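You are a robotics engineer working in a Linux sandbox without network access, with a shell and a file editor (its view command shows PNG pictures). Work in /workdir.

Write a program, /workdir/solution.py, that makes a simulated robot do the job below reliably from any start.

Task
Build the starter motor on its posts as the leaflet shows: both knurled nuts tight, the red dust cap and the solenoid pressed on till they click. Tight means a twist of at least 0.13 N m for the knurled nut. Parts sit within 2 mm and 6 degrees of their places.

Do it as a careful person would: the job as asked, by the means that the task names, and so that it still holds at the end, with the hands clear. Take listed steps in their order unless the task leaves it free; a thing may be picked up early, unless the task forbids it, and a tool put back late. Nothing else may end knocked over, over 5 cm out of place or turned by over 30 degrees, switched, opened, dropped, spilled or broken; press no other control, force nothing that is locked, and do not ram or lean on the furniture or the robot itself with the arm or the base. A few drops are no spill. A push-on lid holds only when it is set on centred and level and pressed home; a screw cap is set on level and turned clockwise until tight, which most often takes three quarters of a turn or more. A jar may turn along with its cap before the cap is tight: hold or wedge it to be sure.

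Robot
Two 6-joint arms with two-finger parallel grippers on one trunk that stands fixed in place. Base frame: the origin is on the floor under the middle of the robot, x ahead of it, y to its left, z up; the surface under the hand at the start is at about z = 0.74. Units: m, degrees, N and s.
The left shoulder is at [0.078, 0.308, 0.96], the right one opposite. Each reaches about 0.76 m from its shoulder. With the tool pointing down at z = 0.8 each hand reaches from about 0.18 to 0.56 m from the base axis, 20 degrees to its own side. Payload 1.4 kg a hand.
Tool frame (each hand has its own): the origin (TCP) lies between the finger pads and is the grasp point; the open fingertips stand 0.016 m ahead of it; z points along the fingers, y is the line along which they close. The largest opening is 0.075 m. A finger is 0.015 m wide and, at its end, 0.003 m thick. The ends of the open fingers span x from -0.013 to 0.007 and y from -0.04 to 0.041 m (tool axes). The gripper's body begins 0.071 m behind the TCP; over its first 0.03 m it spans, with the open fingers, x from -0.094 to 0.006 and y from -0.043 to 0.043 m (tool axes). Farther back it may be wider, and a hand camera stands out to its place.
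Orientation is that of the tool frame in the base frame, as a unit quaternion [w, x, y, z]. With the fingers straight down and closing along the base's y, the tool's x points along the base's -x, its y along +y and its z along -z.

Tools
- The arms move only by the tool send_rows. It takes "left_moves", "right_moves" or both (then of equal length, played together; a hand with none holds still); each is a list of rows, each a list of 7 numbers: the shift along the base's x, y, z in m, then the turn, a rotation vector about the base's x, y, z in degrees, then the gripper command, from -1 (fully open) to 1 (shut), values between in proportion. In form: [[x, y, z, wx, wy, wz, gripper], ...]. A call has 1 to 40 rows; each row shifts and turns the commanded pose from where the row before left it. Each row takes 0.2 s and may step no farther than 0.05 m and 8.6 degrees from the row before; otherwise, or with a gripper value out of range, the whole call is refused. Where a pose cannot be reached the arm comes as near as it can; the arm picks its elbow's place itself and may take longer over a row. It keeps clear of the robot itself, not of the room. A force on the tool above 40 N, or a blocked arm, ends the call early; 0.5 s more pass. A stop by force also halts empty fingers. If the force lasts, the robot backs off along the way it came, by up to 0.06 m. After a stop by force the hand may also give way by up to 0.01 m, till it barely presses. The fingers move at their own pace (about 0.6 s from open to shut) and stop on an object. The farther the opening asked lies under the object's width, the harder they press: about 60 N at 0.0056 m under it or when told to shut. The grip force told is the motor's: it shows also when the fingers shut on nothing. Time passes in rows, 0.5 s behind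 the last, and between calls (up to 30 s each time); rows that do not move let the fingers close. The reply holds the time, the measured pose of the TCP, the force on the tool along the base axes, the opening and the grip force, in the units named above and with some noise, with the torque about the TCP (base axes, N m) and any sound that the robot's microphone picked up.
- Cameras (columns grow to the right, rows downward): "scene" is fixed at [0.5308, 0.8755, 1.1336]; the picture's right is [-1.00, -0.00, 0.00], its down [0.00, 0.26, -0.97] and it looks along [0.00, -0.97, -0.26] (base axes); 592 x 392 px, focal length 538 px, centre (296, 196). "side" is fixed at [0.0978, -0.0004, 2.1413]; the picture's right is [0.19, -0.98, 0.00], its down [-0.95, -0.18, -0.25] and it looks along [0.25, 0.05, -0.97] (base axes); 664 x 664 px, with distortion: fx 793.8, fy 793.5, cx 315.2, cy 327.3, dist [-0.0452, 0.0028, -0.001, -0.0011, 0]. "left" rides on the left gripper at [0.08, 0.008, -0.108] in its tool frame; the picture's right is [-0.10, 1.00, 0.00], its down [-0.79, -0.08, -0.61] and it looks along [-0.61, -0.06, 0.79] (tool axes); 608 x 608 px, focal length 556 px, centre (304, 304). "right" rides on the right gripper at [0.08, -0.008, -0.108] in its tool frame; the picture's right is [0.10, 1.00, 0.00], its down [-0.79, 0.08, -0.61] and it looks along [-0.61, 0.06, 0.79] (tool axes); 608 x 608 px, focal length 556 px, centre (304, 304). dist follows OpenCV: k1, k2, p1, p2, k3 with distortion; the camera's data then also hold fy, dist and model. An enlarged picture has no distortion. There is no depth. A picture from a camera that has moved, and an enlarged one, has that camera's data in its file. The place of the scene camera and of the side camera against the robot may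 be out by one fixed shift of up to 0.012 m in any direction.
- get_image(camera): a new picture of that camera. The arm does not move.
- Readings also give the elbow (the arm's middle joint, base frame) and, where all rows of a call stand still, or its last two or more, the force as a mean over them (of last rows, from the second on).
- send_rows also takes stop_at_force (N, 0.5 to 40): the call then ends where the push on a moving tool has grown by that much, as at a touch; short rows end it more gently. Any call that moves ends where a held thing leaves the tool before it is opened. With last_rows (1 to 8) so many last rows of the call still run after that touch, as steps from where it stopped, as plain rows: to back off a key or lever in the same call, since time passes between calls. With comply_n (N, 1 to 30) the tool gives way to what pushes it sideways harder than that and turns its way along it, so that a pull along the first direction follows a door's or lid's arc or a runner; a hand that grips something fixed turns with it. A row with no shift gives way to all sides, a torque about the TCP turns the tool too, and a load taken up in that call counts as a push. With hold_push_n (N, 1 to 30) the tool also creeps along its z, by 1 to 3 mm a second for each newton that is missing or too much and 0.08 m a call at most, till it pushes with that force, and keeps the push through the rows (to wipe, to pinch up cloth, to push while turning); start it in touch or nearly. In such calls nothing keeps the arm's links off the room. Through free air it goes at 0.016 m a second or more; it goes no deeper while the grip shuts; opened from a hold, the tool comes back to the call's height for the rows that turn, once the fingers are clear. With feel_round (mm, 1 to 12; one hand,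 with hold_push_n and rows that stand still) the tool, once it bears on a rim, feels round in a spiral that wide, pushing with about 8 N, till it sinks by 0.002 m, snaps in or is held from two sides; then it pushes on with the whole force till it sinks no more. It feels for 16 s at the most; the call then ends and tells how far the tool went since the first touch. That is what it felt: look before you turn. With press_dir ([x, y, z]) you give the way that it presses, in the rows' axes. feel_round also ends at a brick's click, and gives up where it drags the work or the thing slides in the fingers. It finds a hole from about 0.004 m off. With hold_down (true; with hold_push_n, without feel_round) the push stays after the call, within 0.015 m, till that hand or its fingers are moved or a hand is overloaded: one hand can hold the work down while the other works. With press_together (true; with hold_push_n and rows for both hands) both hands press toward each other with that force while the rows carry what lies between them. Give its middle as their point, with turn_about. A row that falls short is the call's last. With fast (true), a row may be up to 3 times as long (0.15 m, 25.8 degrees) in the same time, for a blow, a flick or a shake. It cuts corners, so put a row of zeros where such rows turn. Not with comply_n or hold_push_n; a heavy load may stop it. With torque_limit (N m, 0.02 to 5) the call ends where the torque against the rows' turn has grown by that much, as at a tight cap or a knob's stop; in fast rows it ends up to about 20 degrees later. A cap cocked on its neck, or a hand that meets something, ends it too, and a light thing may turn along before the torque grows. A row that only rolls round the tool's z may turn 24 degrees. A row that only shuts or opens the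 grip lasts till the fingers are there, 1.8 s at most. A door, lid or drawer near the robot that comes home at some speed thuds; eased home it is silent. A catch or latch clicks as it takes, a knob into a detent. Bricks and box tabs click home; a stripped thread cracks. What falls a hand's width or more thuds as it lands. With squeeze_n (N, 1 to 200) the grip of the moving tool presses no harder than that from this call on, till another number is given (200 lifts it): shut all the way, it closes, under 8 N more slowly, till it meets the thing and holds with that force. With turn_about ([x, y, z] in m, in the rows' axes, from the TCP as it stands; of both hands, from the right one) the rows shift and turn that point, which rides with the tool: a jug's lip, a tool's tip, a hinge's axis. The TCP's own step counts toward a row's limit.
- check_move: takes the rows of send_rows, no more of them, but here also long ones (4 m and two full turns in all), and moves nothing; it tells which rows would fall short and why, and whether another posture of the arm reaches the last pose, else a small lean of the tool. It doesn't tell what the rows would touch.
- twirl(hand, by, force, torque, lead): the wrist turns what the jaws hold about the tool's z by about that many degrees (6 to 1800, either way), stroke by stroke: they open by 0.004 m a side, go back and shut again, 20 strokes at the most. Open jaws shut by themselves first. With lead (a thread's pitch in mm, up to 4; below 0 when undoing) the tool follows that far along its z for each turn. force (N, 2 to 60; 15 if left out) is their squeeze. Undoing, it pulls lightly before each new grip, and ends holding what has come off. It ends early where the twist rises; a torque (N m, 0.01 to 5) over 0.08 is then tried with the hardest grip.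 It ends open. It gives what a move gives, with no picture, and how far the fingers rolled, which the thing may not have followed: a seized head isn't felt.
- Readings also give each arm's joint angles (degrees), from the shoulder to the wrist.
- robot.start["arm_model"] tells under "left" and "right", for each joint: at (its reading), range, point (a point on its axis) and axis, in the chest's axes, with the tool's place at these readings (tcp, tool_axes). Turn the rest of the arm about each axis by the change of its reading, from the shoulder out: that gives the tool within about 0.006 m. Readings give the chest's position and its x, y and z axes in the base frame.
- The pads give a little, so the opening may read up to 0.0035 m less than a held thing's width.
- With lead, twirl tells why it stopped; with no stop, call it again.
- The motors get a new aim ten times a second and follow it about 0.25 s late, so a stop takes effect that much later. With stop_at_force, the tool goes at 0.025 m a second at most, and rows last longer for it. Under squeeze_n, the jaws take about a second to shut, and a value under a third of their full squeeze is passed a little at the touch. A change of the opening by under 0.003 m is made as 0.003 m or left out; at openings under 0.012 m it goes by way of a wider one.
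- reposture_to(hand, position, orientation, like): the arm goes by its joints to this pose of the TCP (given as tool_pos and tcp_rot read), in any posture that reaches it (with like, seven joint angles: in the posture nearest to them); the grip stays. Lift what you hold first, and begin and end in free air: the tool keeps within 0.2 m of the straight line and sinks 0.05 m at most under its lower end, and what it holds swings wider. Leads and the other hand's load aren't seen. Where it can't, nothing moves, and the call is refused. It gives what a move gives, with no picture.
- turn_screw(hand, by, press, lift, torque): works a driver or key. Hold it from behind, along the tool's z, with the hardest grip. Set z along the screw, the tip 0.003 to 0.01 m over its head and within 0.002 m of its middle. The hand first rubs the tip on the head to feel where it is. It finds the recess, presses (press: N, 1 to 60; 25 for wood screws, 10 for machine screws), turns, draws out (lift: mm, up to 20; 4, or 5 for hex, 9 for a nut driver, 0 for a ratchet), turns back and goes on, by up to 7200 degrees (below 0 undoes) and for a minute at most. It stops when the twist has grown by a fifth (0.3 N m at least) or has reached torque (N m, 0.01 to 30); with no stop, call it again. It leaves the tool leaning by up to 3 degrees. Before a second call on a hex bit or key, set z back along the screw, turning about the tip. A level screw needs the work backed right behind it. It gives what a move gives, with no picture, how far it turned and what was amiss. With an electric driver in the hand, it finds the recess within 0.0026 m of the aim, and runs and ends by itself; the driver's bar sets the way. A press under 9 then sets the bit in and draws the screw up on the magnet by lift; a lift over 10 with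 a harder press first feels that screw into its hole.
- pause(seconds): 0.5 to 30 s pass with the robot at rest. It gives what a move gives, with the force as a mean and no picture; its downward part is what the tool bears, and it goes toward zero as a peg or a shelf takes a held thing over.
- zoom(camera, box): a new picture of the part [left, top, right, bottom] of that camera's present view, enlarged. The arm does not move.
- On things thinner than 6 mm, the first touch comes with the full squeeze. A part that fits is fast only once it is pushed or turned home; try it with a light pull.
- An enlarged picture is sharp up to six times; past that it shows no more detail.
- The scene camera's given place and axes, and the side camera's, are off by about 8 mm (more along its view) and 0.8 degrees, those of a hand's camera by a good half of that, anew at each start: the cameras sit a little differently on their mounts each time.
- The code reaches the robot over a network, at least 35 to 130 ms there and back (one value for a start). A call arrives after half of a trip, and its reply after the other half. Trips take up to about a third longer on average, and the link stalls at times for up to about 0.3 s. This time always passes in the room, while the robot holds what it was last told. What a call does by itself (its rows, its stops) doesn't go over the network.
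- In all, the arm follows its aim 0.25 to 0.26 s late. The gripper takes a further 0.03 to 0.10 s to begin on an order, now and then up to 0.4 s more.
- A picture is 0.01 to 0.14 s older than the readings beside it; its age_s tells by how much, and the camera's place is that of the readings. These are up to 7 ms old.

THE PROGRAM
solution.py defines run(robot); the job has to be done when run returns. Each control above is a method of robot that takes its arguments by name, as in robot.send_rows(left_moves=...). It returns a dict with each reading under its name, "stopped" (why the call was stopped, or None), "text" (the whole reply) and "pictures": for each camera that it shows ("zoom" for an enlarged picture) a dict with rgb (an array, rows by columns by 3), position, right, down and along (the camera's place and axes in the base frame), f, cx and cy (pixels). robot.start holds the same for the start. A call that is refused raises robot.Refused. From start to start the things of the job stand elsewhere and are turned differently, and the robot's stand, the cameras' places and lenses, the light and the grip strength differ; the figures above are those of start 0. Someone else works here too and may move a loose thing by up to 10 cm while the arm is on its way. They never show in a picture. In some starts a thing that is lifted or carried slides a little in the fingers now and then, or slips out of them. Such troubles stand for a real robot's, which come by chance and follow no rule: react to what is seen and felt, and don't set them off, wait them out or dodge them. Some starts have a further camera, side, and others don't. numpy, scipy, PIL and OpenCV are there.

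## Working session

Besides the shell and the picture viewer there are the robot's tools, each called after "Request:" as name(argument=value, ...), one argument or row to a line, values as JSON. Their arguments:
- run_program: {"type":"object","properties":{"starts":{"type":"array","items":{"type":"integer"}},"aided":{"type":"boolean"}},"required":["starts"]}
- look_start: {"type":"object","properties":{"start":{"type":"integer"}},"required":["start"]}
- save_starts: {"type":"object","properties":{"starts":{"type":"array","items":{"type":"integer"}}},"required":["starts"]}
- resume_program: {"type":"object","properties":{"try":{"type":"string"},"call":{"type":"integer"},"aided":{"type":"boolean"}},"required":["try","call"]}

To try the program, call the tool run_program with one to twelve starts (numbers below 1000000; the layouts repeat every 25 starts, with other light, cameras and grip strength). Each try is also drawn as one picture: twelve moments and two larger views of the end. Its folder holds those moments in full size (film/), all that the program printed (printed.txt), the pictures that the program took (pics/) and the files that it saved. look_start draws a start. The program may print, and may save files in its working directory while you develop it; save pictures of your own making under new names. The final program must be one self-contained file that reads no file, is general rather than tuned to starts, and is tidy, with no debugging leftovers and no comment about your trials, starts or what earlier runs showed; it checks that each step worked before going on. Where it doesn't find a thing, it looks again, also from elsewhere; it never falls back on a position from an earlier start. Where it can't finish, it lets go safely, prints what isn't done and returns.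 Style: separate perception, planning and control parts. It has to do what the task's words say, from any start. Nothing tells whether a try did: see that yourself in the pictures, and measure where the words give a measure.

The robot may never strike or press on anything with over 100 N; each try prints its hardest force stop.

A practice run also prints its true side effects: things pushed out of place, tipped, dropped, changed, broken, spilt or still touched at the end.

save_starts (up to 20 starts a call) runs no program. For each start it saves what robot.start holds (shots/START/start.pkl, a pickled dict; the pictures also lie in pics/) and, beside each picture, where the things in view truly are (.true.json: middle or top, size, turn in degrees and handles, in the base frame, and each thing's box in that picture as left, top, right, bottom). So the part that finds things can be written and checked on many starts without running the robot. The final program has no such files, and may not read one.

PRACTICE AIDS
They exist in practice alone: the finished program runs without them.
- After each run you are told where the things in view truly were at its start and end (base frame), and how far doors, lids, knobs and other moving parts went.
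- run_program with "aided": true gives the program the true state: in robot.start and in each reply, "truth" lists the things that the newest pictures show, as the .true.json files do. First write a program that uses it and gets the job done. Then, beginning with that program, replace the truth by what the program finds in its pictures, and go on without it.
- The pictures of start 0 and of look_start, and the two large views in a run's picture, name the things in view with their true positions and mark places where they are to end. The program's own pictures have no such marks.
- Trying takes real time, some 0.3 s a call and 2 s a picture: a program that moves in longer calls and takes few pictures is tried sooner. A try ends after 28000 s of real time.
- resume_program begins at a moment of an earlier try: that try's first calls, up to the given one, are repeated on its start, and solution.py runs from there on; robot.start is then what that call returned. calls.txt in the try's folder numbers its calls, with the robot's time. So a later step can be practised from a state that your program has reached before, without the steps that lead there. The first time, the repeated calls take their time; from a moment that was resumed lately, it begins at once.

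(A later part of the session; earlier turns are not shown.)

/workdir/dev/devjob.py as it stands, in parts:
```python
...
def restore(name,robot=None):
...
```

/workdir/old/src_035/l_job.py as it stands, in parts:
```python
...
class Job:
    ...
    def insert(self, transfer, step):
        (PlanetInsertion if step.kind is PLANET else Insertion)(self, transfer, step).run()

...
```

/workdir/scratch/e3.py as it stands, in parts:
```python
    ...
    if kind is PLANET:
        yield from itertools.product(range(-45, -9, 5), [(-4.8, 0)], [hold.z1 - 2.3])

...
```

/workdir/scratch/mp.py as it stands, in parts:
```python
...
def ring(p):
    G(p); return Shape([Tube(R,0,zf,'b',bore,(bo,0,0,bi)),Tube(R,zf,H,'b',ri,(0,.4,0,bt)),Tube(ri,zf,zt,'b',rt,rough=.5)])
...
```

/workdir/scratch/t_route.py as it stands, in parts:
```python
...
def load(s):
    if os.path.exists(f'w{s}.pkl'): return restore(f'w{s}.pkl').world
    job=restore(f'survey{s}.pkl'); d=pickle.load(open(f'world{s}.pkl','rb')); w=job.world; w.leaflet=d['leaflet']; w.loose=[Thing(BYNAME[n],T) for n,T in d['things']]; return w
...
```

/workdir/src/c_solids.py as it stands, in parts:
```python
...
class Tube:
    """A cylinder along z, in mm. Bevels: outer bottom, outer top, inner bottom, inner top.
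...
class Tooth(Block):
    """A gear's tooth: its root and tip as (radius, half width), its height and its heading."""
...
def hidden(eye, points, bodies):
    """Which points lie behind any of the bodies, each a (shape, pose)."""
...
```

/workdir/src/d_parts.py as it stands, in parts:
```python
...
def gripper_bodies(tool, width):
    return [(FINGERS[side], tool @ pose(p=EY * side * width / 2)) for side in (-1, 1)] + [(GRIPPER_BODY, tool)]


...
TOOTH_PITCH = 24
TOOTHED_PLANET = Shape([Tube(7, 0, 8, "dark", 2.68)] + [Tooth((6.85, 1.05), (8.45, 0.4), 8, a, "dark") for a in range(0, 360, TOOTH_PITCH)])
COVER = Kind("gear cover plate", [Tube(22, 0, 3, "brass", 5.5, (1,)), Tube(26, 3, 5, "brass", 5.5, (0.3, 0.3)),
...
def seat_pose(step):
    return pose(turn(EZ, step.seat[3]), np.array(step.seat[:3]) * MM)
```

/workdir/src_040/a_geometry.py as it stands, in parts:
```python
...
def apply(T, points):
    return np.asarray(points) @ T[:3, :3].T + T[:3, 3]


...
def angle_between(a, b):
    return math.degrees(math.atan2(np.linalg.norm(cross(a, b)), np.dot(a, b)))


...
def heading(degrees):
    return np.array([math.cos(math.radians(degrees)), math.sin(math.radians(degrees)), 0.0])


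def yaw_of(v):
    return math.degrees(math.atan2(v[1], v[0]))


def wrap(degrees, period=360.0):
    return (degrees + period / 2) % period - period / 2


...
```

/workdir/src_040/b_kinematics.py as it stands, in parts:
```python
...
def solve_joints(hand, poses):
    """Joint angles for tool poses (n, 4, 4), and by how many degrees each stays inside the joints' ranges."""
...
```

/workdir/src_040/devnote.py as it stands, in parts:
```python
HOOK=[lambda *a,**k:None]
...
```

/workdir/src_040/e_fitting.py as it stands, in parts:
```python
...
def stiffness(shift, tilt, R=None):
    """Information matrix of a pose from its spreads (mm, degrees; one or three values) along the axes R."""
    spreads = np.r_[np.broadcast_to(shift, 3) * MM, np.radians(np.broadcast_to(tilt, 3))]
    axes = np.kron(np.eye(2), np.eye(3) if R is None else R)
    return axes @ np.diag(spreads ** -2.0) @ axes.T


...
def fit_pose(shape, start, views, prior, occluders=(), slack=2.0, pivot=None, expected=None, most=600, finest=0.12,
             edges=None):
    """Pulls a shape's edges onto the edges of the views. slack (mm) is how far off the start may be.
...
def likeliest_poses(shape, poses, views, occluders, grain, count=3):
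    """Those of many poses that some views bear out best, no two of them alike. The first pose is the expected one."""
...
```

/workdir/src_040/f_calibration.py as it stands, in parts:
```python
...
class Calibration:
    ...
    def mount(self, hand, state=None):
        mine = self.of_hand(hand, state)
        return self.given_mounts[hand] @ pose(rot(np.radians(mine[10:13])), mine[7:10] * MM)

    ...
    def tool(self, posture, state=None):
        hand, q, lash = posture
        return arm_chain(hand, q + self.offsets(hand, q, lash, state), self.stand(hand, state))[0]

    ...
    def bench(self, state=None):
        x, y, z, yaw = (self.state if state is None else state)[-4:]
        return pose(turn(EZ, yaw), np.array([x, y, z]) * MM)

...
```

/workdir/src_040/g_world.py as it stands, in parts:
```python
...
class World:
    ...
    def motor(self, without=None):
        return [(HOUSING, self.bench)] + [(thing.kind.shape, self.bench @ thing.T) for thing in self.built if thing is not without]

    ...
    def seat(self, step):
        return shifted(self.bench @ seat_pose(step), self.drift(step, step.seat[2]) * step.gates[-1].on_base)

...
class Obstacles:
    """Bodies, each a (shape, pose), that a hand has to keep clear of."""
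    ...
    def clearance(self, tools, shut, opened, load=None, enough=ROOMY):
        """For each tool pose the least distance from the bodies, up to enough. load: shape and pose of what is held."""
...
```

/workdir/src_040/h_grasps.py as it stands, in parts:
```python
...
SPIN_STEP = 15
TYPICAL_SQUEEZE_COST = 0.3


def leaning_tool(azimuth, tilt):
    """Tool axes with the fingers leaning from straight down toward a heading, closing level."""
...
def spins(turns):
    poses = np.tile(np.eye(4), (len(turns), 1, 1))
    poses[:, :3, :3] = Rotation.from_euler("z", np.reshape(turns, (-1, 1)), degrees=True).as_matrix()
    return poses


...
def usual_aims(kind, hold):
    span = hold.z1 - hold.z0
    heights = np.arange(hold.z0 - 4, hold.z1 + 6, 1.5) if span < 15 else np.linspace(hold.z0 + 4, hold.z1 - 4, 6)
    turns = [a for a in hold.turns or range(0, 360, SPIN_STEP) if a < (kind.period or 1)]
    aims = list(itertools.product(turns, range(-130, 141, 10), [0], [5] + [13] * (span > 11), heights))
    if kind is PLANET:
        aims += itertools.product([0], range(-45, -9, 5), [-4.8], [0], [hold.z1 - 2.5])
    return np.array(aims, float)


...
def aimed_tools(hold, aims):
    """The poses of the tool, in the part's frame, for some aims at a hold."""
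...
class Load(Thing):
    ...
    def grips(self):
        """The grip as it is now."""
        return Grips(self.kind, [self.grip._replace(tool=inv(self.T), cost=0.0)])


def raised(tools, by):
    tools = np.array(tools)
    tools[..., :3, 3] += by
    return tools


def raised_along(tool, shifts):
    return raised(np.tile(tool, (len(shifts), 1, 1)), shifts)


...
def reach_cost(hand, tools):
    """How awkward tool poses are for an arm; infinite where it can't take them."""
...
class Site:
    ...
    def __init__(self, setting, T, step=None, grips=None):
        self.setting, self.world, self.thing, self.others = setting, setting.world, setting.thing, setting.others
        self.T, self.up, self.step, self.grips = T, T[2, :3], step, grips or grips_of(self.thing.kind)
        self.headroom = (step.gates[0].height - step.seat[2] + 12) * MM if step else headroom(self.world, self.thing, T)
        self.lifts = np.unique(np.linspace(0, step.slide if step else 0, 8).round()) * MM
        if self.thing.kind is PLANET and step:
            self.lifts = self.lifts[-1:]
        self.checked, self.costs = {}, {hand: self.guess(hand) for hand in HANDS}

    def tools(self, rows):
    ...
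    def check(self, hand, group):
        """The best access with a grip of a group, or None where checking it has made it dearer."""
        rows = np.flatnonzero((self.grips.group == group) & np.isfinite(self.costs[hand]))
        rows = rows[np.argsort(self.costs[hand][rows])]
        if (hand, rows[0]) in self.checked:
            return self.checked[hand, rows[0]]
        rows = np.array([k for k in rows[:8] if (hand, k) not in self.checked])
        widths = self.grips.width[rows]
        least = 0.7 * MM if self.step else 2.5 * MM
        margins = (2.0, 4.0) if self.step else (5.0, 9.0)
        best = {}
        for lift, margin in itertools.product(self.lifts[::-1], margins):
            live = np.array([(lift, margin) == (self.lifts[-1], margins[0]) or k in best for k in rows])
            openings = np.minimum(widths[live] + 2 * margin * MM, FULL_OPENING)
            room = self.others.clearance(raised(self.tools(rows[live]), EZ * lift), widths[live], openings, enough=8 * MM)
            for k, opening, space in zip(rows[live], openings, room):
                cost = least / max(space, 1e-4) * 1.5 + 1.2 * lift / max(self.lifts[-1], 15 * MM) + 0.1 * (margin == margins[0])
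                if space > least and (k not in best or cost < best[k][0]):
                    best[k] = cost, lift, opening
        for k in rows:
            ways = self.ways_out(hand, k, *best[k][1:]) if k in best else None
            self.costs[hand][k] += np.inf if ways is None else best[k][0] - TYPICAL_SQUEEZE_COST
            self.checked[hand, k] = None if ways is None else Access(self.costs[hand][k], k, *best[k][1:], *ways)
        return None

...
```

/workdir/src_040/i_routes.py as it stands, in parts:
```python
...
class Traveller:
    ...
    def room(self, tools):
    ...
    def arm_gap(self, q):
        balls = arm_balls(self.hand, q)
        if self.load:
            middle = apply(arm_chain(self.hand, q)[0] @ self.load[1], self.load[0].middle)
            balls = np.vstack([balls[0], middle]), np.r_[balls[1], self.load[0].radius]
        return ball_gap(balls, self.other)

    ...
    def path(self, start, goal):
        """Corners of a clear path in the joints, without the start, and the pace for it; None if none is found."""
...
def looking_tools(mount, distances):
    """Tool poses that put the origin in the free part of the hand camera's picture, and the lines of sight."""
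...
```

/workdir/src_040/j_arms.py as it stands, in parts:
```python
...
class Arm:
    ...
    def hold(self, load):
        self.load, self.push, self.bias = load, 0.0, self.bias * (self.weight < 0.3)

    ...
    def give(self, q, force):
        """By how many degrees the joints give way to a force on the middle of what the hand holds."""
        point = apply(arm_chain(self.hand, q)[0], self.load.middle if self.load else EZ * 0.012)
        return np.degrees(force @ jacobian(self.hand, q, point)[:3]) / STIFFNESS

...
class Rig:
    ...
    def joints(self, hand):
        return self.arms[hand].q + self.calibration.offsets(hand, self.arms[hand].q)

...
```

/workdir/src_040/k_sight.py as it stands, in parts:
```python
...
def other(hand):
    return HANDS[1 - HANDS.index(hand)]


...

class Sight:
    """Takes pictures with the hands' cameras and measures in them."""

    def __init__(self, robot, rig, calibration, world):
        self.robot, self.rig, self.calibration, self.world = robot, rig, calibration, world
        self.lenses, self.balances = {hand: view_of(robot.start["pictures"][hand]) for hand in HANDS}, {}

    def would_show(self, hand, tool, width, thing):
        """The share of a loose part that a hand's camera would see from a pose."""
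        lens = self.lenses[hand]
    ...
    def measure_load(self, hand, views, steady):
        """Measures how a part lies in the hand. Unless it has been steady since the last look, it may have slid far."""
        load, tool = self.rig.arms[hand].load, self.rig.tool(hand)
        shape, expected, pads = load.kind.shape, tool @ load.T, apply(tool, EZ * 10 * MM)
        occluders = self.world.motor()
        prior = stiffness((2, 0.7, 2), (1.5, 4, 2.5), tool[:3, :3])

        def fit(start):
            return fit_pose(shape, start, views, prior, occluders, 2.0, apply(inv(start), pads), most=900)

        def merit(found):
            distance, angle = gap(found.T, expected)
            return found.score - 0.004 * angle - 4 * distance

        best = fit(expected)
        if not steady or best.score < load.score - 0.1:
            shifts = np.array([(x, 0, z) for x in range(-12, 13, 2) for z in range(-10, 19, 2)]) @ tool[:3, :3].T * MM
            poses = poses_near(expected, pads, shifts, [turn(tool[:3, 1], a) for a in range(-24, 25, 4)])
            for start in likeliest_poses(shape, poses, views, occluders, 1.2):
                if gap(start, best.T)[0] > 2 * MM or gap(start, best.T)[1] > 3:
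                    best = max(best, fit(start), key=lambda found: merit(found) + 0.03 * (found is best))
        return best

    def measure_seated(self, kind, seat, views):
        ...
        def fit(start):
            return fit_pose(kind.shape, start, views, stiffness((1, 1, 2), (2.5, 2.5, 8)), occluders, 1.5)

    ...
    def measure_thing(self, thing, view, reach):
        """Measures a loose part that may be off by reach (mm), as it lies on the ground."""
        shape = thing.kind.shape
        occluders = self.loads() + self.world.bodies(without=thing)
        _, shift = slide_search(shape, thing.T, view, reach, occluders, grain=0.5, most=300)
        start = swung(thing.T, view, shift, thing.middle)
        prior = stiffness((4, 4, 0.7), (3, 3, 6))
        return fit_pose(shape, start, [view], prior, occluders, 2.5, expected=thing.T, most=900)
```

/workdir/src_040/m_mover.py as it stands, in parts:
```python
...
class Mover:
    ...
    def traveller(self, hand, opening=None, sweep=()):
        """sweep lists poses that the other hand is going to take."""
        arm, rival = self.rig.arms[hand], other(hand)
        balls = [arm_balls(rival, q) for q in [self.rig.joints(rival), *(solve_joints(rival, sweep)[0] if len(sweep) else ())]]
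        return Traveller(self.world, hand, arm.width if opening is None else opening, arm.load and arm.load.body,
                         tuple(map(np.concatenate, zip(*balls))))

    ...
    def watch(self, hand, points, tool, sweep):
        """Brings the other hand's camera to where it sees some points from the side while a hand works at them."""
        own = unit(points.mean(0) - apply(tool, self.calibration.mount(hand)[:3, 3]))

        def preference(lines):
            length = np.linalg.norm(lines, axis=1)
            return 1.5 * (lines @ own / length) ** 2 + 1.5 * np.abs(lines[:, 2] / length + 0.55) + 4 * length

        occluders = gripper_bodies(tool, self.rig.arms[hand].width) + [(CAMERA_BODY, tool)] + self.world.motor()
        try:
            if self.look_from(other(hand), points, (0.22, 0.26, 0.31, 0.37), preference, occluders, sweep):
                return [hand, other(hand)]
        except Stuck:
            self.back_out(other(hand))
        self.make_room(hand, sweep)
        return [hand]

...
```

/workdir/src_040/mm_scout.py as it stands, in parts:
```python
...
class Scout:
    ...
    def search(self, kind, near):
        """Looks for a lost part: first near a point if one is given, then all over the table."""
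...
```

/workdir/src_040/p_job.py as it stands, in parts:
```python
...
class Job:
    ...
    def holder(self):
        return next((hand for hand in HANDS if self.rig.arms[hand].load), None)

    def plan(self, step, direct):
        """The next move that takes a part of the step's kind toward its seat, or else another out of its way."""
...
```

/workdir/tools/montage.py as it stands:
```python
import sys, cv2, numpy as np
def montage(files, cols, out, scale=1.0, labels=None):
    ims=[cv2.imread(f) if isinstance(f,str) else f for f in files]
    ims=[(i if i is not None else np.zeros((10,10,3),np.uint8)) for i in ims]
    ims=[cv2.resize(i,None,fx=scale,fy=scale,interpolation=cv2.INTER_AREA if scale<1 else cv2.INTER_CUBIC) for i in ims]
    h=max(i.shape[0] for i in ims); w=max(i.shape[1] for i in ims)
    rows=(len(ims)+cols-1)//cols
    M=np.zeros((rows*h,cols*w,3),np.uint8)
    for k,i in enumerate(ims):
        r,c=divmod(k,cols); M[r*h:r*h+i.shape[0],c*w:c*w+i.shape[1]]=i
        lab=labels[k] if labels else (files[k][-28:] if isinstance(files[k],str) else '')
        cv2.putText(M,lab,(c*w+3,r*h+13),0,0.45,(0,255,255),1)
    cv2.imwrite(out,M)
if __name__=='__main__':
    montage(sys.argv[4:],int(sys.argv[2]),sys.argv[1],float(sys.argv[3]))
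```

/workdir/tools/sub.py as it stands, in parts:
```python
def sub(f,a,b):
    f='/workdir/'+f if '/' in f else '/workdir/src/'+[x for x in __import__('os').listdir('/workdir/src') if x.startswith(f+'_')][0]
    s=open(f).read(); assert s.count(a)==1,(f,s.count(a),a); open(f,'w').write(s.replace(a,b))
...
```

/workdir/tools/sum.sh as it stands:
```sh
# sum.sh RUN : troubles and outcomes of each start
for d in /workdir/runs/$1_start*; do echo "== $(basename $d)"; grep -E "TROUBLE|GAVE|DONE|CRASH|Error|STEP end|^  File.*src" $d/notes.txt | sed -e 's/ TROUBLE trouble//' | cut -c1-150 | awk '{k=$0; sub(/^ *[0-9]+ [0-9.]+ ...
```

```bash
cd /workdir && cat > scratch/t_watch.py <<'E'
import sys; sys.path.insert(0,'/workdir/dev')
import os,re; os.chdir('/workdir/scratch')
from devjob import *
for r,n in ((16,131),(17,115),(21,147),(23,139)):
    job=restore('/workdir/runs/040_start%d/n/%03d.pkl'%(r,n)); w=job.world; h=job.holder(); o=other(h); tool=job.rig.tool(h)
    print(r,h,w.bench[:3,3],'tool z',tool[:3,2],'q',job.rig.joints(h),'other',job.rig.tool(o)[:3,3])
    sweep=np.array([raised(tool,EZ*.06),tool,raised(tool,-EZ*.012)])
    tr=job.mover.traveller(o,FULL_OPENING,sweep); target=apply(tool,job.rig.arms[h].load.middle)
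    for dist in (.22,.26,.31,.37,.43,.5):
        tools,lines=looking_tools(job.calibration.mount(o),(dist,)); tools=raised(tools,target); q=solve_joints(o,tools)[0]
        ok=np.isfinite(reach_cost(o,tools)); a=ok.sum(); rows=np.flatnonzero(ok); rows=rows[tr.room(tools[rows])>=PATH_MARGIN]; b=len(rows)
        rows=[k for k in rows if tr.arm_gap(q[k])>ARM_MARGIN+.01]
        occ=gripper_bodies(tool,.015)+[(CAMERA_BODY,tool)]+w.motor(); pts=target+np.array([heading(a)*.0085 for a in range(0,360,45)])
        print('  ',dist,a,b,len(rows),sum(hidden(target-lines[k],pts,occ).mean()<.5 for k in rows[::3])*3)
E
python3 scratch/t_watch.py; grep -n -B3 -A1 "^131 " runs/040_start16/notes.txt | cut -c1-160
```

```text
16 left [0.38 0.11 0.75] tool z [ 0.1   0.42 -0.9 ] q [ 45.33  44.14  79.78  70.43 110.79 -57.02] other [ 0.3  -0.42  1.04]
   0.22 384 127 0 0
   0.26 357 322 0 0
   0.31 310 302 0 0
   0.37 254 252 1 0
   0.43 204 201 50 18
   0.5 134 112 74 6
17 left [0.38 0.1  0.75] tool z [ 0.13  0.4  -0.91] q [ 46.64  43.42  81.34  68.23 110.93 -56.75] other [ 0.3  -0.42  1.04]
   0.22 374 180 0 0
   0.26 353 347 0 0
   0.31 303 297 0 0
   0.37 245 243 1 3
   0.43 194 181 41 12
   0.5 132 111 79 9
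21 right [ 0.37 -0.04  0.75] tool z [ 0.28 -0.49 -0.82] q [ 56.55  53.38  68.31  76.21 120.13 -58.51] other [0.3  0.42 1.04]
   0.22 469 202 0 0
   0.26 405 396 0 0
   0.31 331 326 0 0
   0.37 262 247 0 0
   0.43 194 167 11 0
   0.5 89 74 33 0
23 left [0.32 0.06 0.76] tool z [ 0.09  0.41 -0.91] q [ 54.08  47.5   72.09  77.83 107.85 -47.08] other [ 0.3  -0.42  1.04]
   0.22 465 229 0 0
   0.26 418 404 0 0
   0.31 339 328 0 0
   0.37 263 241 0 0
   0.43 170 145 28 18
   0.5 42 39 25 9
134-128 404.5 touch before 0.07516829566556193 error -0.11633447820125209 strain [-0.23  0.45  0.11 -0.69 -0.47 -0.11]
135-129 411.3 at grip miss [-0.11 -0.45  0.1  -0.68 -0.24  0.03]
136-130 413.2 shut width 0.0147 miss [ 0.05 -0.38  0.19 -0.68 -0.24  0.04]
137:131 419.8 load score [0.53] n [88] anchors [0.79] moved [ 0.34  0.73 -0.06 -0.49 -0.    0.1 ]
138-132 419.8 miss miss [ 0.34 -2.09 -6.51  0.52  0.01  0.02] foot [ 0.45  1.25 83.51]
```

```bash
cd /workdir && python3 - <<'E'
import re,glob,collections,numpy as np
D=collections.defaultdict(list)
for d in sorted(glob.glob('runs/040_start*')):
    for l in open(d+'/notes.txt'):
        if ' == ' in l: k=re.search(r'kind (.*?) hand',l)[1]
        elif ' load ' in l:
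            s=np.array(re.search(r'score \[(.*?)\]',l)[1].split(),float); n=np.array(re.search(r' n \[(.*?)\]',l)[1].split(),float)
            D[k].append((s@n/max(n.sum(),1),len(s),d[-2:],l.split()[0]))
for k,v in D.items():
    v.sort(); print(k,len(v),'one cam',sum(x[1]==1 for x in v),'median %.2f'%v[len(v)//2][0],[('%.2f'%x[0],*x[1:]) for x in v[:3]])
E
cat tools/sub.py; bash tools/sum.sh 040 2>/dev/null | cut -c1-170 | grep -v "no way to grip the planet\|does not go in" | head -70
```

```text
pinion drive 23 one cam 3 median 0.81 [('0.72', 2, '18', '88'), ('0.76', 2, '18', '86'), ('0.77', 2, '12', '60')]
shift fork 26 one cam 0 median 0.79 [('0.72', 2, '18', '110'), ('0.74', 2, '17', '80'), ('0.75', 2, '19', '82')]
ring gear 18 one cam 2 median 0.70 [('0.65', 2, 't8', '94'), ('0.65', 2, 't8', '92'), ('0.67', 1, '23', '108')]
planet carrier 20 one cam 0 median 0.58 [('0.54', 2, 't8', '117'), ('0.54', 2, '19', '110'), ('0.55', 2, '11', '121')]
planet gear 276 one cam 19 median 0.68 [('0.27', 1, '16', '145'), ('0.31', 1, '16', '140'), ('0.34', 1, '16', '148')]
gear cover plate 13 one cam 0 median 0.78 [('0.74', 2, '23', '227'), ('0.74', 2, '21', '200'), ('0.74', 2, '23', '229')]
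armature 11 one cam 0 median 0.69 [('0.67', 2, 't8', '279'), ('0.67', 2, 't8', '277'), ('0.68', 2, '20', '228')]
field frame 40 one cam 0 median 0.80 [('0.71', 2, '23', '269'), ('0.75', 2, 't8', '319'), ('0.76', 2, '11', '270')]
brush plate 21 one cam 0 median 0.66 [('0.64', 2, '20', '291'), ('0.64', 2, 't8', '344'), ('0.64', 2, '20', '293')]
end bracket 11 one cam 0 median 0.76 [('0.69', 2, '23', '308'), ('0.72', 2, '23', '306'), ('0.75', 2, '11', '302')]
dust cap 13 one cam 0 median 0.80 [('0.74', 2, '20', '332'), ('0.76', 2, 't8', '386'), ('0.77', 2, '20', '328')]
knurled nut 21 one cam 0 median 0.77 [('0.70', 2, '21', '340'), ('0.73', 2, '23', '362'), ('0.73', 2, '21', '342')]
solenoid plunger 10 one cam 0 median 0.73 [('0.67', 2, '23', '445'), ('0.68', 2, '21', '437'), ('0.68', 2, '23', '443')]
return spring 12 one cam 0 median 0.65 [('0.55', 2, 't8', '531'), ('0.57', 2, '21', '453'), ('0.59', 2, 't8', '529')]
solenoid 22 one cam 0 median 0.76 [('0.63', 2, 't8', '555'), ('0.64', 2, 't8', '553'), ('0.65', 2, 't8', '557')]
def sub(f,a,b):
    f='/workdir/'+f if '/' in f else '/workdir/src/'+[x for x in __import__('os').listdir('/workdir/src') if x.startswith(f+'_')][0]
    s=open(f).read(); assert s.count(a)==1,(f,s.count(a),a); open(f,'w').write(s.replace(a,b))
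def between(f,a,z,b):
    f='/workdir/'+f if '/' in f else '/workdir/src/'+[x for x in __import__('os').listdir('/workdir/src') if x.startswith(f+'_')][0]
    s=open(f).read(); assert s.count(a)==1,(f,s.count(a),a); i=s.index(a); j=s.index(z,i+1) if z else len(s); open(f,'w').write(s[:i]+b+s[j:])
== 040_start11
102 302.6 the planet carrier has left the hand
138 460.1 the grip has missed the planet gear
251 759.7 the field frame lies otherwise than was planned for
   (x2)
DONE
STEP end call 1030 t 1564 real 4390 in calls 3786 cpu 240 MB 393
== 040_start12
158 452.6 the planet gear has left the hand
   (x8)
GAVE UP the planet gear could not be put in its place ['fit the planet gear']
STEP end call 434 t 671 real 2460 in calls 1050 cpu 827 MB 358
== 040_start13
GAVE UP a move was cut short ['fit the pinion drive']
STEP end call 41 t 77 real 87 in calls 71 cpu 11 MB 243
== 040_start16
   (x7)
GAVE UP the planet gear could not be put in its place ['fit the planet gear']
STEP end call 866 t 1071 real 2603 in calls 2017 cpu 222 MB 371
== 040_start17
123 345.2 the planet gear has shifted in the hand
   (x9)
GAVE UP the planet gear could not be put in its place ['fit the planet gear']
STEP end call 194 t 395 real 891 in calls 444 cpu 154 MB 353
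== 040_start18
 81 203.2 a move was cut short
117 373.8 there is no way to grip the shift fork
   (x8)
GAVE UP the shift fork could not be put in its place ['fit the shift fork']
STEP end call 177 t 408 real 2509 in calls 380 cpu 1390 MB 444
== 040_start19
105 327.1 the planet carrier lies otherwise than was planned for
205 679.5 a move was cut short
   (x2)
217 744.7 the planet gear is not where it was
223 768.9 a move was cut short
   (x2)
229 790.6 the planet gear is not where it was
231 805.9 a move was cut short
   (x2)
GAVE UP the planet gear could not be put in its place ['fit the planet gear']
STEP end call 486 t 901 real 1796 in calls 1028 cpu 319 MB 382
== 040_start20
 74 181.4 a move was cut short
217 744.3 the armature has left the hand
260 921.7 the hand has met something
DONE
STEP end call 1084 t 1748 real 4214 in calls 3543 cpu 286 MB 385
== 040_start21
 68 152.2 the grip has missed the pinion drive
126 442.7 the planet carrier can't be found
215 780.2 the armature has left the hand
260 930.0 the brush plate has left the hand
269 965.1 the grip has missed the brush plate
295 1029.6 the end bracket has left the hand
DONE
STEP end call 1025 t 1712 real 4211 in calls 3582 cpu 266 MB 362
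== 040_start22
GAVE UP a move was cut short ['fit the pinion drive']
STEP end call 33 t 59 real 83 in calls 58 cpu 9 MB 236
== 040_start23
450 1400.6 there is no way to grip the return spring
   (x10)
GAVE UP the return spring could not be put in its place ['fit the return spring']
STEP end call 879 t 1440 real 3822 in calls 2995 cpu 498 MB 478
== 040_start8
102 320.9 the planet carrier lies otherwise than was planned for
   (x2)
108 341.5 the planet carrier is not where it was
173 498.9 the planet gear is not where it was
```

```bash
cd /workdir && python3 - <<'E'
import sys; sys.path.insert(0,'tools')
from sub import *
sub('d','[Tube(7, 0, 8, "dark", 2.68)] + [Tooth((6.85, 1.05), (8.45, 0.4), 8, a, "dark")','[Tube(7.03, 0, 8.1, "dark", 2.69)] + [Tooth((6.88, 1.05), (8.49, 0.4), 8.1, a, "dark")')
sub('k','''class Sight:
''','''def fit_part(kind, start, views, prior, occluders, slack, pivot=None, expected=None, most=600):
    """Fits a part that is seen from near by. A planet is fitted tooth for tooth, however it is turned."""
    fit = fit_pose(kind.shape, start, views, prior, occluders, slack, pivot, expected, most)
    if kind is not PLANET:
        return fit
    pivot, expected = kind.shape.middle if pivot is None else pivot, start if expected is None else expected
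    return max((fit_pose(TOOTHED_PLANET, T @ spin, views, prior, occluders, 1.0, apply(inv(spin), pivot), expected @ spin)
                for T in (fit.T, start) for spin in spins(np.arange(3) * TOOTH_PITCH / 3)), key=lambda fit: fit.score)


class Sight:
''')
sub('k','''        shape, expected, pads = load.kind.shape, tool @ load.T, apply(tool, EZ * 10 * MM)''','''        kind, expected, pads = load.kind, tool @ load.T, apply(tool, EZ * 10 * MM)''')
sub('k','''            return fit_pose(shape, start, views, prior, occluders, 2.0, apply(inv(start), pads), most=900)

        def merit(found):
            distance, angle = gap(found.T, expected)
            return found.score - 0.004 * angle - 4 * distance
''','''            return fit_part(kind, start, views, prior, occluders, 2.0, apply(inv(start), pads), most=900)

        def merit(found):
            return found.score - 0.004 * angle_between(found.T[:3, 2], expected[:3, 2]) - 4 * gap(found.T, expected)[0]
''')
sub('k','''            for start in likeliest_poses(shape, poses, views, occluders, 1.2):
                if gap(start, best.T)[0] > 2 * MM or gap(start, best.T)[1] > 3:''','''            for start in likeliest_poses(kind.shape, poses, views, occluders, 1.2):
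                if gap(start, best.T)[0] > 2 * MM or angle_between(start[:3, 2], best.T[:3, 2]) > 3:''')
sub('k','''            return fit_pose(kind.shape, start, views, stiffness((1, 1, 2), (2.5, 2.5, 8)), occluders, 1.5)''','''            return fit_part(kind, start, views, stiffness((1, 1, 2), (2.5, 2.5, 8)), occluders, 1.5)''')
sub('k','''        return fit_pose(shape, start, [view], prior, occluders, 2.5, expected=thing.T, most=900)''','''        return fit_part(thing.kind, start, [view], prior, occluders, 2.5, expected=thing.T, most=900)''')
sub('m','(0.22, 0.26, 0.31, 0.37), preference','(0.22, 0.26, 0.31, 0.37, 0.43, 0.5), preference')
sub('h','[hold.z1 - 2.5])','[hold.z1 - 2.3])')
sub('h','''        self.lifts = np.unique(np.linspace(0, step.slide if step else 0, 8).round()) * MM
        if self.thing.kind is PLANET and step:
            self.lifts = self.lifts[-1:]
''','''        lifts = np.unique(np.linspace(0, step.slide if step else 0, 8).round())
        self.lifts = {lift * MM: 1.2 * lift / max(lifts[-1], 15) for lift in lifts[::-1]}
        if self.thing.kind is PLANET and step:
            self.lifts = PLANET_LIFTS
''')
sub('h','''        for lift, margin in itertools.product(self.lifts[::-1], margins):
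            live = np.array([(lift, margin) == (self.lifts[-1], margins[0]) or k in best for k in rows])
''','''        for count, (lift, margin) in enumerate(itertools.product(self.lifts, margins)):
            live = np.array([count == 0 or k in best for k in rows])
''')
sub('h','1.2 * lift / max(self.lifts[-1], 15 * MM) + 0.1','self.lifts[lift] + 0.1')
sub('h','''TYPICAL_SQUEEZE_COST = 0.3
''','''TYPICAL_SQUEEZE_COST = 0.3
# What it costs to take a planet down to some heights above its seat. The fingers can't always follow it into the ring.
PLANET_LIFTS = {10 * MM: 0.9, 6 * MM: 0.0, 4 * MM: -0.6}
''')
E
cat > scratch/t_pl2.py <<'E'
import sys; sys.path.insert(0,'/workdir/dev')
import os; os.chdir('/workdir/scratch')
from devjob import *
for s in map(int,sys.argv[1:]):
    for i in (4,5,6):
        try: job=restore('/workdir/runs/040_start%d/s%d.pkl'%(s,i))
        except Exception: continue
        devnote.HOOK[0]=lambda *a,**k:None
        t=time.time(); tr=job.plan(STEPS[i],True); T=tr.target.tools(tr.give.index)
        print(s,i,tr.hand,'cost %.1f'%tr.cost,'direct',bool(tr.target.step),'tilt',tr.target.grips.tilt[tr.give.index],'lift',tr.give.lift,'open',tr.give.opening,'heading %.0f'%yaw_of(T[:3,2]),'%.1fs'%(time.time()-t))
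E
python3 scratch/t_pl2.py 8 11 19 20 21 23
```

```text
8 4 right cost 5.0 direct True tilt -30.0 lift 0.01 open 0.02 heading 105 1.7s
8 5 left cost 4.2 direct True tilt -20.0 lift 0.01 open 0.024 heading -105 0.4s
8 6 right cost 4.4 direct True tilt -25.0 lift 0.01 open 0.024 heading 120 0.3s
11 4 right cost 4.5 direct True tilt -30.0 lift 0.01 open 0.02 heading 105 2.0s
11 5 right cost 3.7 direct True tilt -10.0 lift 0.006 open 0.02 heading -75 0.4s
11 6 right cost 2.5 direct False tilt 0.0 lift 0.0 open 0.034 heading -0 1.8s
19 4 right cost 2.7 direct False tilt 50.0 lift 0.0 open 0.034 heading 60 5.9s
19 5 right cost 2.8 direct False tilt 50.0 lift 0.0 open 0.034 heading 60 5.1s
19 6 right cost 2.8 direct False tilt 0.0 lift 0.0 open 0.034 heading 105 1.7s
20 4 left cost 5.7 direct True tilt -30.0 lift 0.01 open 0.02 heading -106 4.9s
20 5 left cost 4.0 direct True tilt -15.0 lift 0.01 open 0.024 heading -106 2.5s
20 6 left cost 3.0 direct False tilt 20.0 lift 0.0 open 0.034 heading -45 2.5s
21 4 right cost 5.5 direct True tilt -30.0 lift 0.01 open 0.02 heading 105 3.0s
21 5 right cost 3.5 direct True tilt -20.0 lift 0.006 open 0.02 heading -60 0.6s
21 6 right cost 4.3 direct True tilt -20.0 lift 0.01 open 0.024 heading 105 0.2s
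23 4 left cost 4.4 direct True tilt -25.0 lift 0.01 open 0.024 heading 75 2.3s
23 5 left cost 4.3 direct True tilt -15.0 lift 0.01 open 0.024 heading -105 2.2s
23 6 right cost 4.3 direct True tilt -25.0 lift 0.01 open 0.024 heading 120 0.3s
```

```bash
cd /workdir && cat > scratch/t_pl3.py <<'E'
import sys; sys.path.insert(0,'/workdir/dev')
import os; os.chdir('/workdir/scratch')
from devjob import *
job=restore('/workdir/runs/040_start11/s6.pkl'); w=job.world; step=STEPS[6]; hold=PLANET.holds[0]
ob=Obstacles(w.motor()); seat=w.bench@seat_pose(step); print(w.bench[:3,3])
H=np.arange(-180,180,15); print('      '+' '.join('%4d'%h for h in H))
for aside,tilts in ((-4.8,(-40,-30,-20,-15,-10,-5)),(-2.5,(-10,0)),(2.5,(0,10)),(4.8,(5,10,15,20,30,40))):
  for tilt in tilts:
    row=[]
    for h in H:
        best=None
        for turn_ in (h,h+180):
            T=seat@aimed_tools(hold,np.array([[turn_,tilt,aside,0,5.7]]))[0]
            if abs(wrap(yaw_of(T[:3,0])-h))<5: best=T
        T=best; lifts=np.arange(10,1,-1); tools=raised_along(T,np.outer(lifts,EZ*MM))
        room=np.minimum.accumulate(ob.clearance(tools,.016,.020,enough=3*MM)); ok=room>.7*MM
        reach=''.join(hh[0] for hh in HANDS if np.isfinite(reach_cost(hh,T[None])[0])); reach='b' if len(reach)==2 else reach or ' '
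        row.append('%3s%s'%(62+lifts[ok][-1] if ok.any() else '-',reach))
    print('%4.1f %3d'%(aside,tilt),' '.join(row))
E
python3 scratch/t_pl3.py
```

```text
[ 0.43 -0.05  0.75]
      -180 -165 -150 -135 -120 -105  -90  -75  -60  -45  -30  -15    0   15   30   45   60   75   90  105  120  135  150  165
-4.8 -40   -    -    -    -    -l  67l  70    -    -r   -r   -r   -    -    -l   -l  69   69   69   70r  70r  70r  70    -    - 
-4.8 -30   -    -    -    -    -l  67l  69    -    -r   -r   -r   -    -    -l   -l  69   68   69   70r  70r  70r  70r   -    - 
-4.8 -20   -    -    -    -l   -l   -l   -    -r   -r   -r   -r   -    -    -l   -l   -l  67   68   70r  70r   -r   -r   -r   - 
-4.8 -15   -    -    -    -l   -l   -l   -r   -r   -r   -r   -r   -    -    -l   -l   -l   -   68   70   70r   -r   -r   -r   - 
-4.8 -10   -r   -    -    -l   -l   -b   -r   -r   -r   -r   -r   -    -    -l   -l   -l   -    -   70    -r   -r   -r   -r   -r
-4.8  -5   -r   -r   -r   -b   -b   -r   -r   -r   -r   -r   -r   -    -    -    -l   -l   -    -   70    -r   -r   -r   -r   -r
-2.5 -10   -r   -    -    -l   -l   -b   -r   -r   -r   -r   -r   -    -    -l   -l   -l   -   70   70    -r   -r   -r   -r   -r
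-2.5   0   -r   -r   -r   -b   -b   -r   -r   -r   -r   -r   -r   -    -    -    -l   -l   -    -    -    -r   -r   -r   -r   -r
 2.5   0   -r   -r   -r   -b   -b   -r   -r   -r   -r   -r   -r   -    -    -    -l   -l   -    -   69    -r   -r   -r   -r   -r
 2.5  10   -b   -b   -b   -b   -b   -r   -r   -r   -r   -r   -    -    -    -    -l   -l   -l   -l   -l   -b   -b   -b   -b   -b
 4.8   5   -r   -r   -b   -b   -b   -r   -r   -r   -r   -r   -r   -    -    -    -l   -l   -l   -    -    -r   -r   -r   -r   -r
 4.8  10   -b   -b   -b   -b   -b   -r   -r   -r   -r   -r   -    -    -    -    -l   -l   -l   -l   -l   -b   -b   -b   -b   -b
 4.8  15   -b   -b   -b   -b   -b   -r   -r   -r   -r   -r   -    -    -    -    -l   -l   -l   -l   -l   -b   -b   -b   -b   -b
 4.8  20   -b   -b   -b   -b   -r   -r   -r   -r   -r   -r   -    -    -    -    -    -l   -l   -l   -l   -b   -b   -b   -b   -b
 4.8  30   -b   -b   -b   -b   -r   -r   -r   -r   -r   -r   -    -    -    -    -    -l   -l   -l   -l   -l   -b   -b   -b   -b
 4.8  40   -b   -b   -b   -r   -r   -r   -r  70r   -r   -    -    -    -    -    -    -    -l   -l   -l   -l   -b   -b   -b   -b
```

```bash
cd /workdir && python3 - <<'E'
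import json,glob,numpy as np
f=sorted(glob.glob('shots/0/pics/*.true.json'))[0]; print(f); print(str(json.load(open(f)))[:600])
E
sed -n 1,40p dev/layouts.py
```

```text
shots/0/pics/000_left.true.json
{'time_s': 0.0, 'things': [{'name': 'pinion drive', 'centre': [0.488, -0.347, 0.758], 'size': [0.036, 0.036, 0.042], 'yaw': 39.0, 'tilt': 90, 'foot_top_z': [0.737, 0.779]}, {'name': 'shift fork', 'centre': [0.684, -0.181, 0.748], 'size': [0.063, 0.03, 0.016], 'yaw': 85.0, 'tilt': 0, 'foot_top_z': [0.74, 0.756]}, {'name': 'ring gear', 'centre': [0.322, 0.226, 0.75], 'size': [0.052, 0.052, 0.02], 'yaw': -139.0, 'tilt': 0, 'foot_top_z': [0.74, 0.76], 'box': [0, 106, 68, 189]}, {'name': 'planet carrier', 'centre': [0.695, -0.278, 0.773], 'size': [0.037, 0.037, 0.067], 'yaw': -55.0, 'tilt': 0, 'foo
import sys,json,glob,pickle,time
sys.path.insert(0,'/workdir/src'); sys.path.insert(0,'/workdir/scratch'); sys.path.insert(0,'/workdir/dev')
from h_grasps import *
np.set_printoptions(precision=3,suppress=True,linewidth=170)
BYNAME={k.name:k for k in KINDS}; BYNAME['starter armature']=ARMATURE
def truth(s):
    T={}
    for f in sorted(glob.glob(f'/workdir/shots/{s}/pics/*.true.json')):
        for t in json.load(open(f))['things']: T[(t['name'],tuple(t['centre']))]=t
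    return list(T.values())
def rough_world(s,rng):
    import t_house
    try: H=pickle.load(open(f'/workdir/scratch/house_{s}.pkl','rb'))
    except OSError:
        st=pickle.load(open(f'/workdir/shots/{s}/start.pkl','rb')); v=t_house.mkview(st['pictures']['scene']); c,q=t_house.board_middle(v); f,C=t_house.find(v,c); H=(f.T,c); pickle.dump(H,open(f'/workdir/scratch/house_{s}.pkl','wb'))
    w=World(pose(p=[*H[0][:2,3],0.752])); w.board=H[1][:2]
    for t in truth(s):
        k=BYNAME.get(t['name'])
        if k is None: continue
        R=turn(heading(rng.uniform(0,360)),t['tilt'])@turn(EZ,t['yaw']); th=Thing(k,pose(R,np.array(t['centre'])-R@k.shape.middle))
        if t['tilt']==0 or t['tilt']>70:
            z=t['foot_top_z'][0]
        w.loose.append(th)
    return w
```

```bash
cd /workdir && ls && wc -l src/*.py && diff -rq src src_040; cat tools/sub.py
```

```text
dev
old
pics
runs
scratch
shots
solution.py
src
src_040
start0
tools
   104 src/a_geometry.py
    89 src/b_kinematics.py
   300 src/c_solids.py
   162 src/d_parts.py
     2 src/devnote.py
   274 src/e_fitting.py
    90 src/ee_colours.py
   132 src/f_calibration.py
   203 src/g_world.py
   311 src/h_grasps.py
   269 src/i_routes.py
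   277 src/j_arms.py
   224 src/k_sight.py
   296 src/l_survey.py
   111 src/m_mover.py
   116 src/mm_scout.py
   163 src/n_handling.py
   329 src/o_insertion.py
   183 src/p_job.py
  3635 total
Files src/c_solids.py and src_040/c_solids.py differ
Files src/d_parts.py and src_040/d_parts.py differ
Files src/h_grasps.py and src_040/h_grasps.py differ
Files src/k_sight.py and src_040/k_sight.py differ
Files src/m_mover.py and src_040/m_mover.py differ
def sub(f,a,b):
    f='/workdir/'+f if '/' in f else '/workdir/src/'+[x for x in __import__('os').listdir('/workdir/src') if x.startswith(f+'_')][0]
    s=open(f).read(); assert s.count(a)==1,(f,s.count(a),a); open(f,'w').write(s.replace(a,b))
def between(f,a,z,b):
    f='/workdir/'+f if '/' in f else '/workdir/src/'+[x for x in __import__('os').listdir('/workdir/src') if x.startswith(f+'_')][0]
    s=open(f).read(); assert s.count(a)==1,(f,s.count(a),a); i=s.index(a); j=s.index(z,i+1) if z else len(s); open(f,'w').write(s[:i]+b+s[j:])
```

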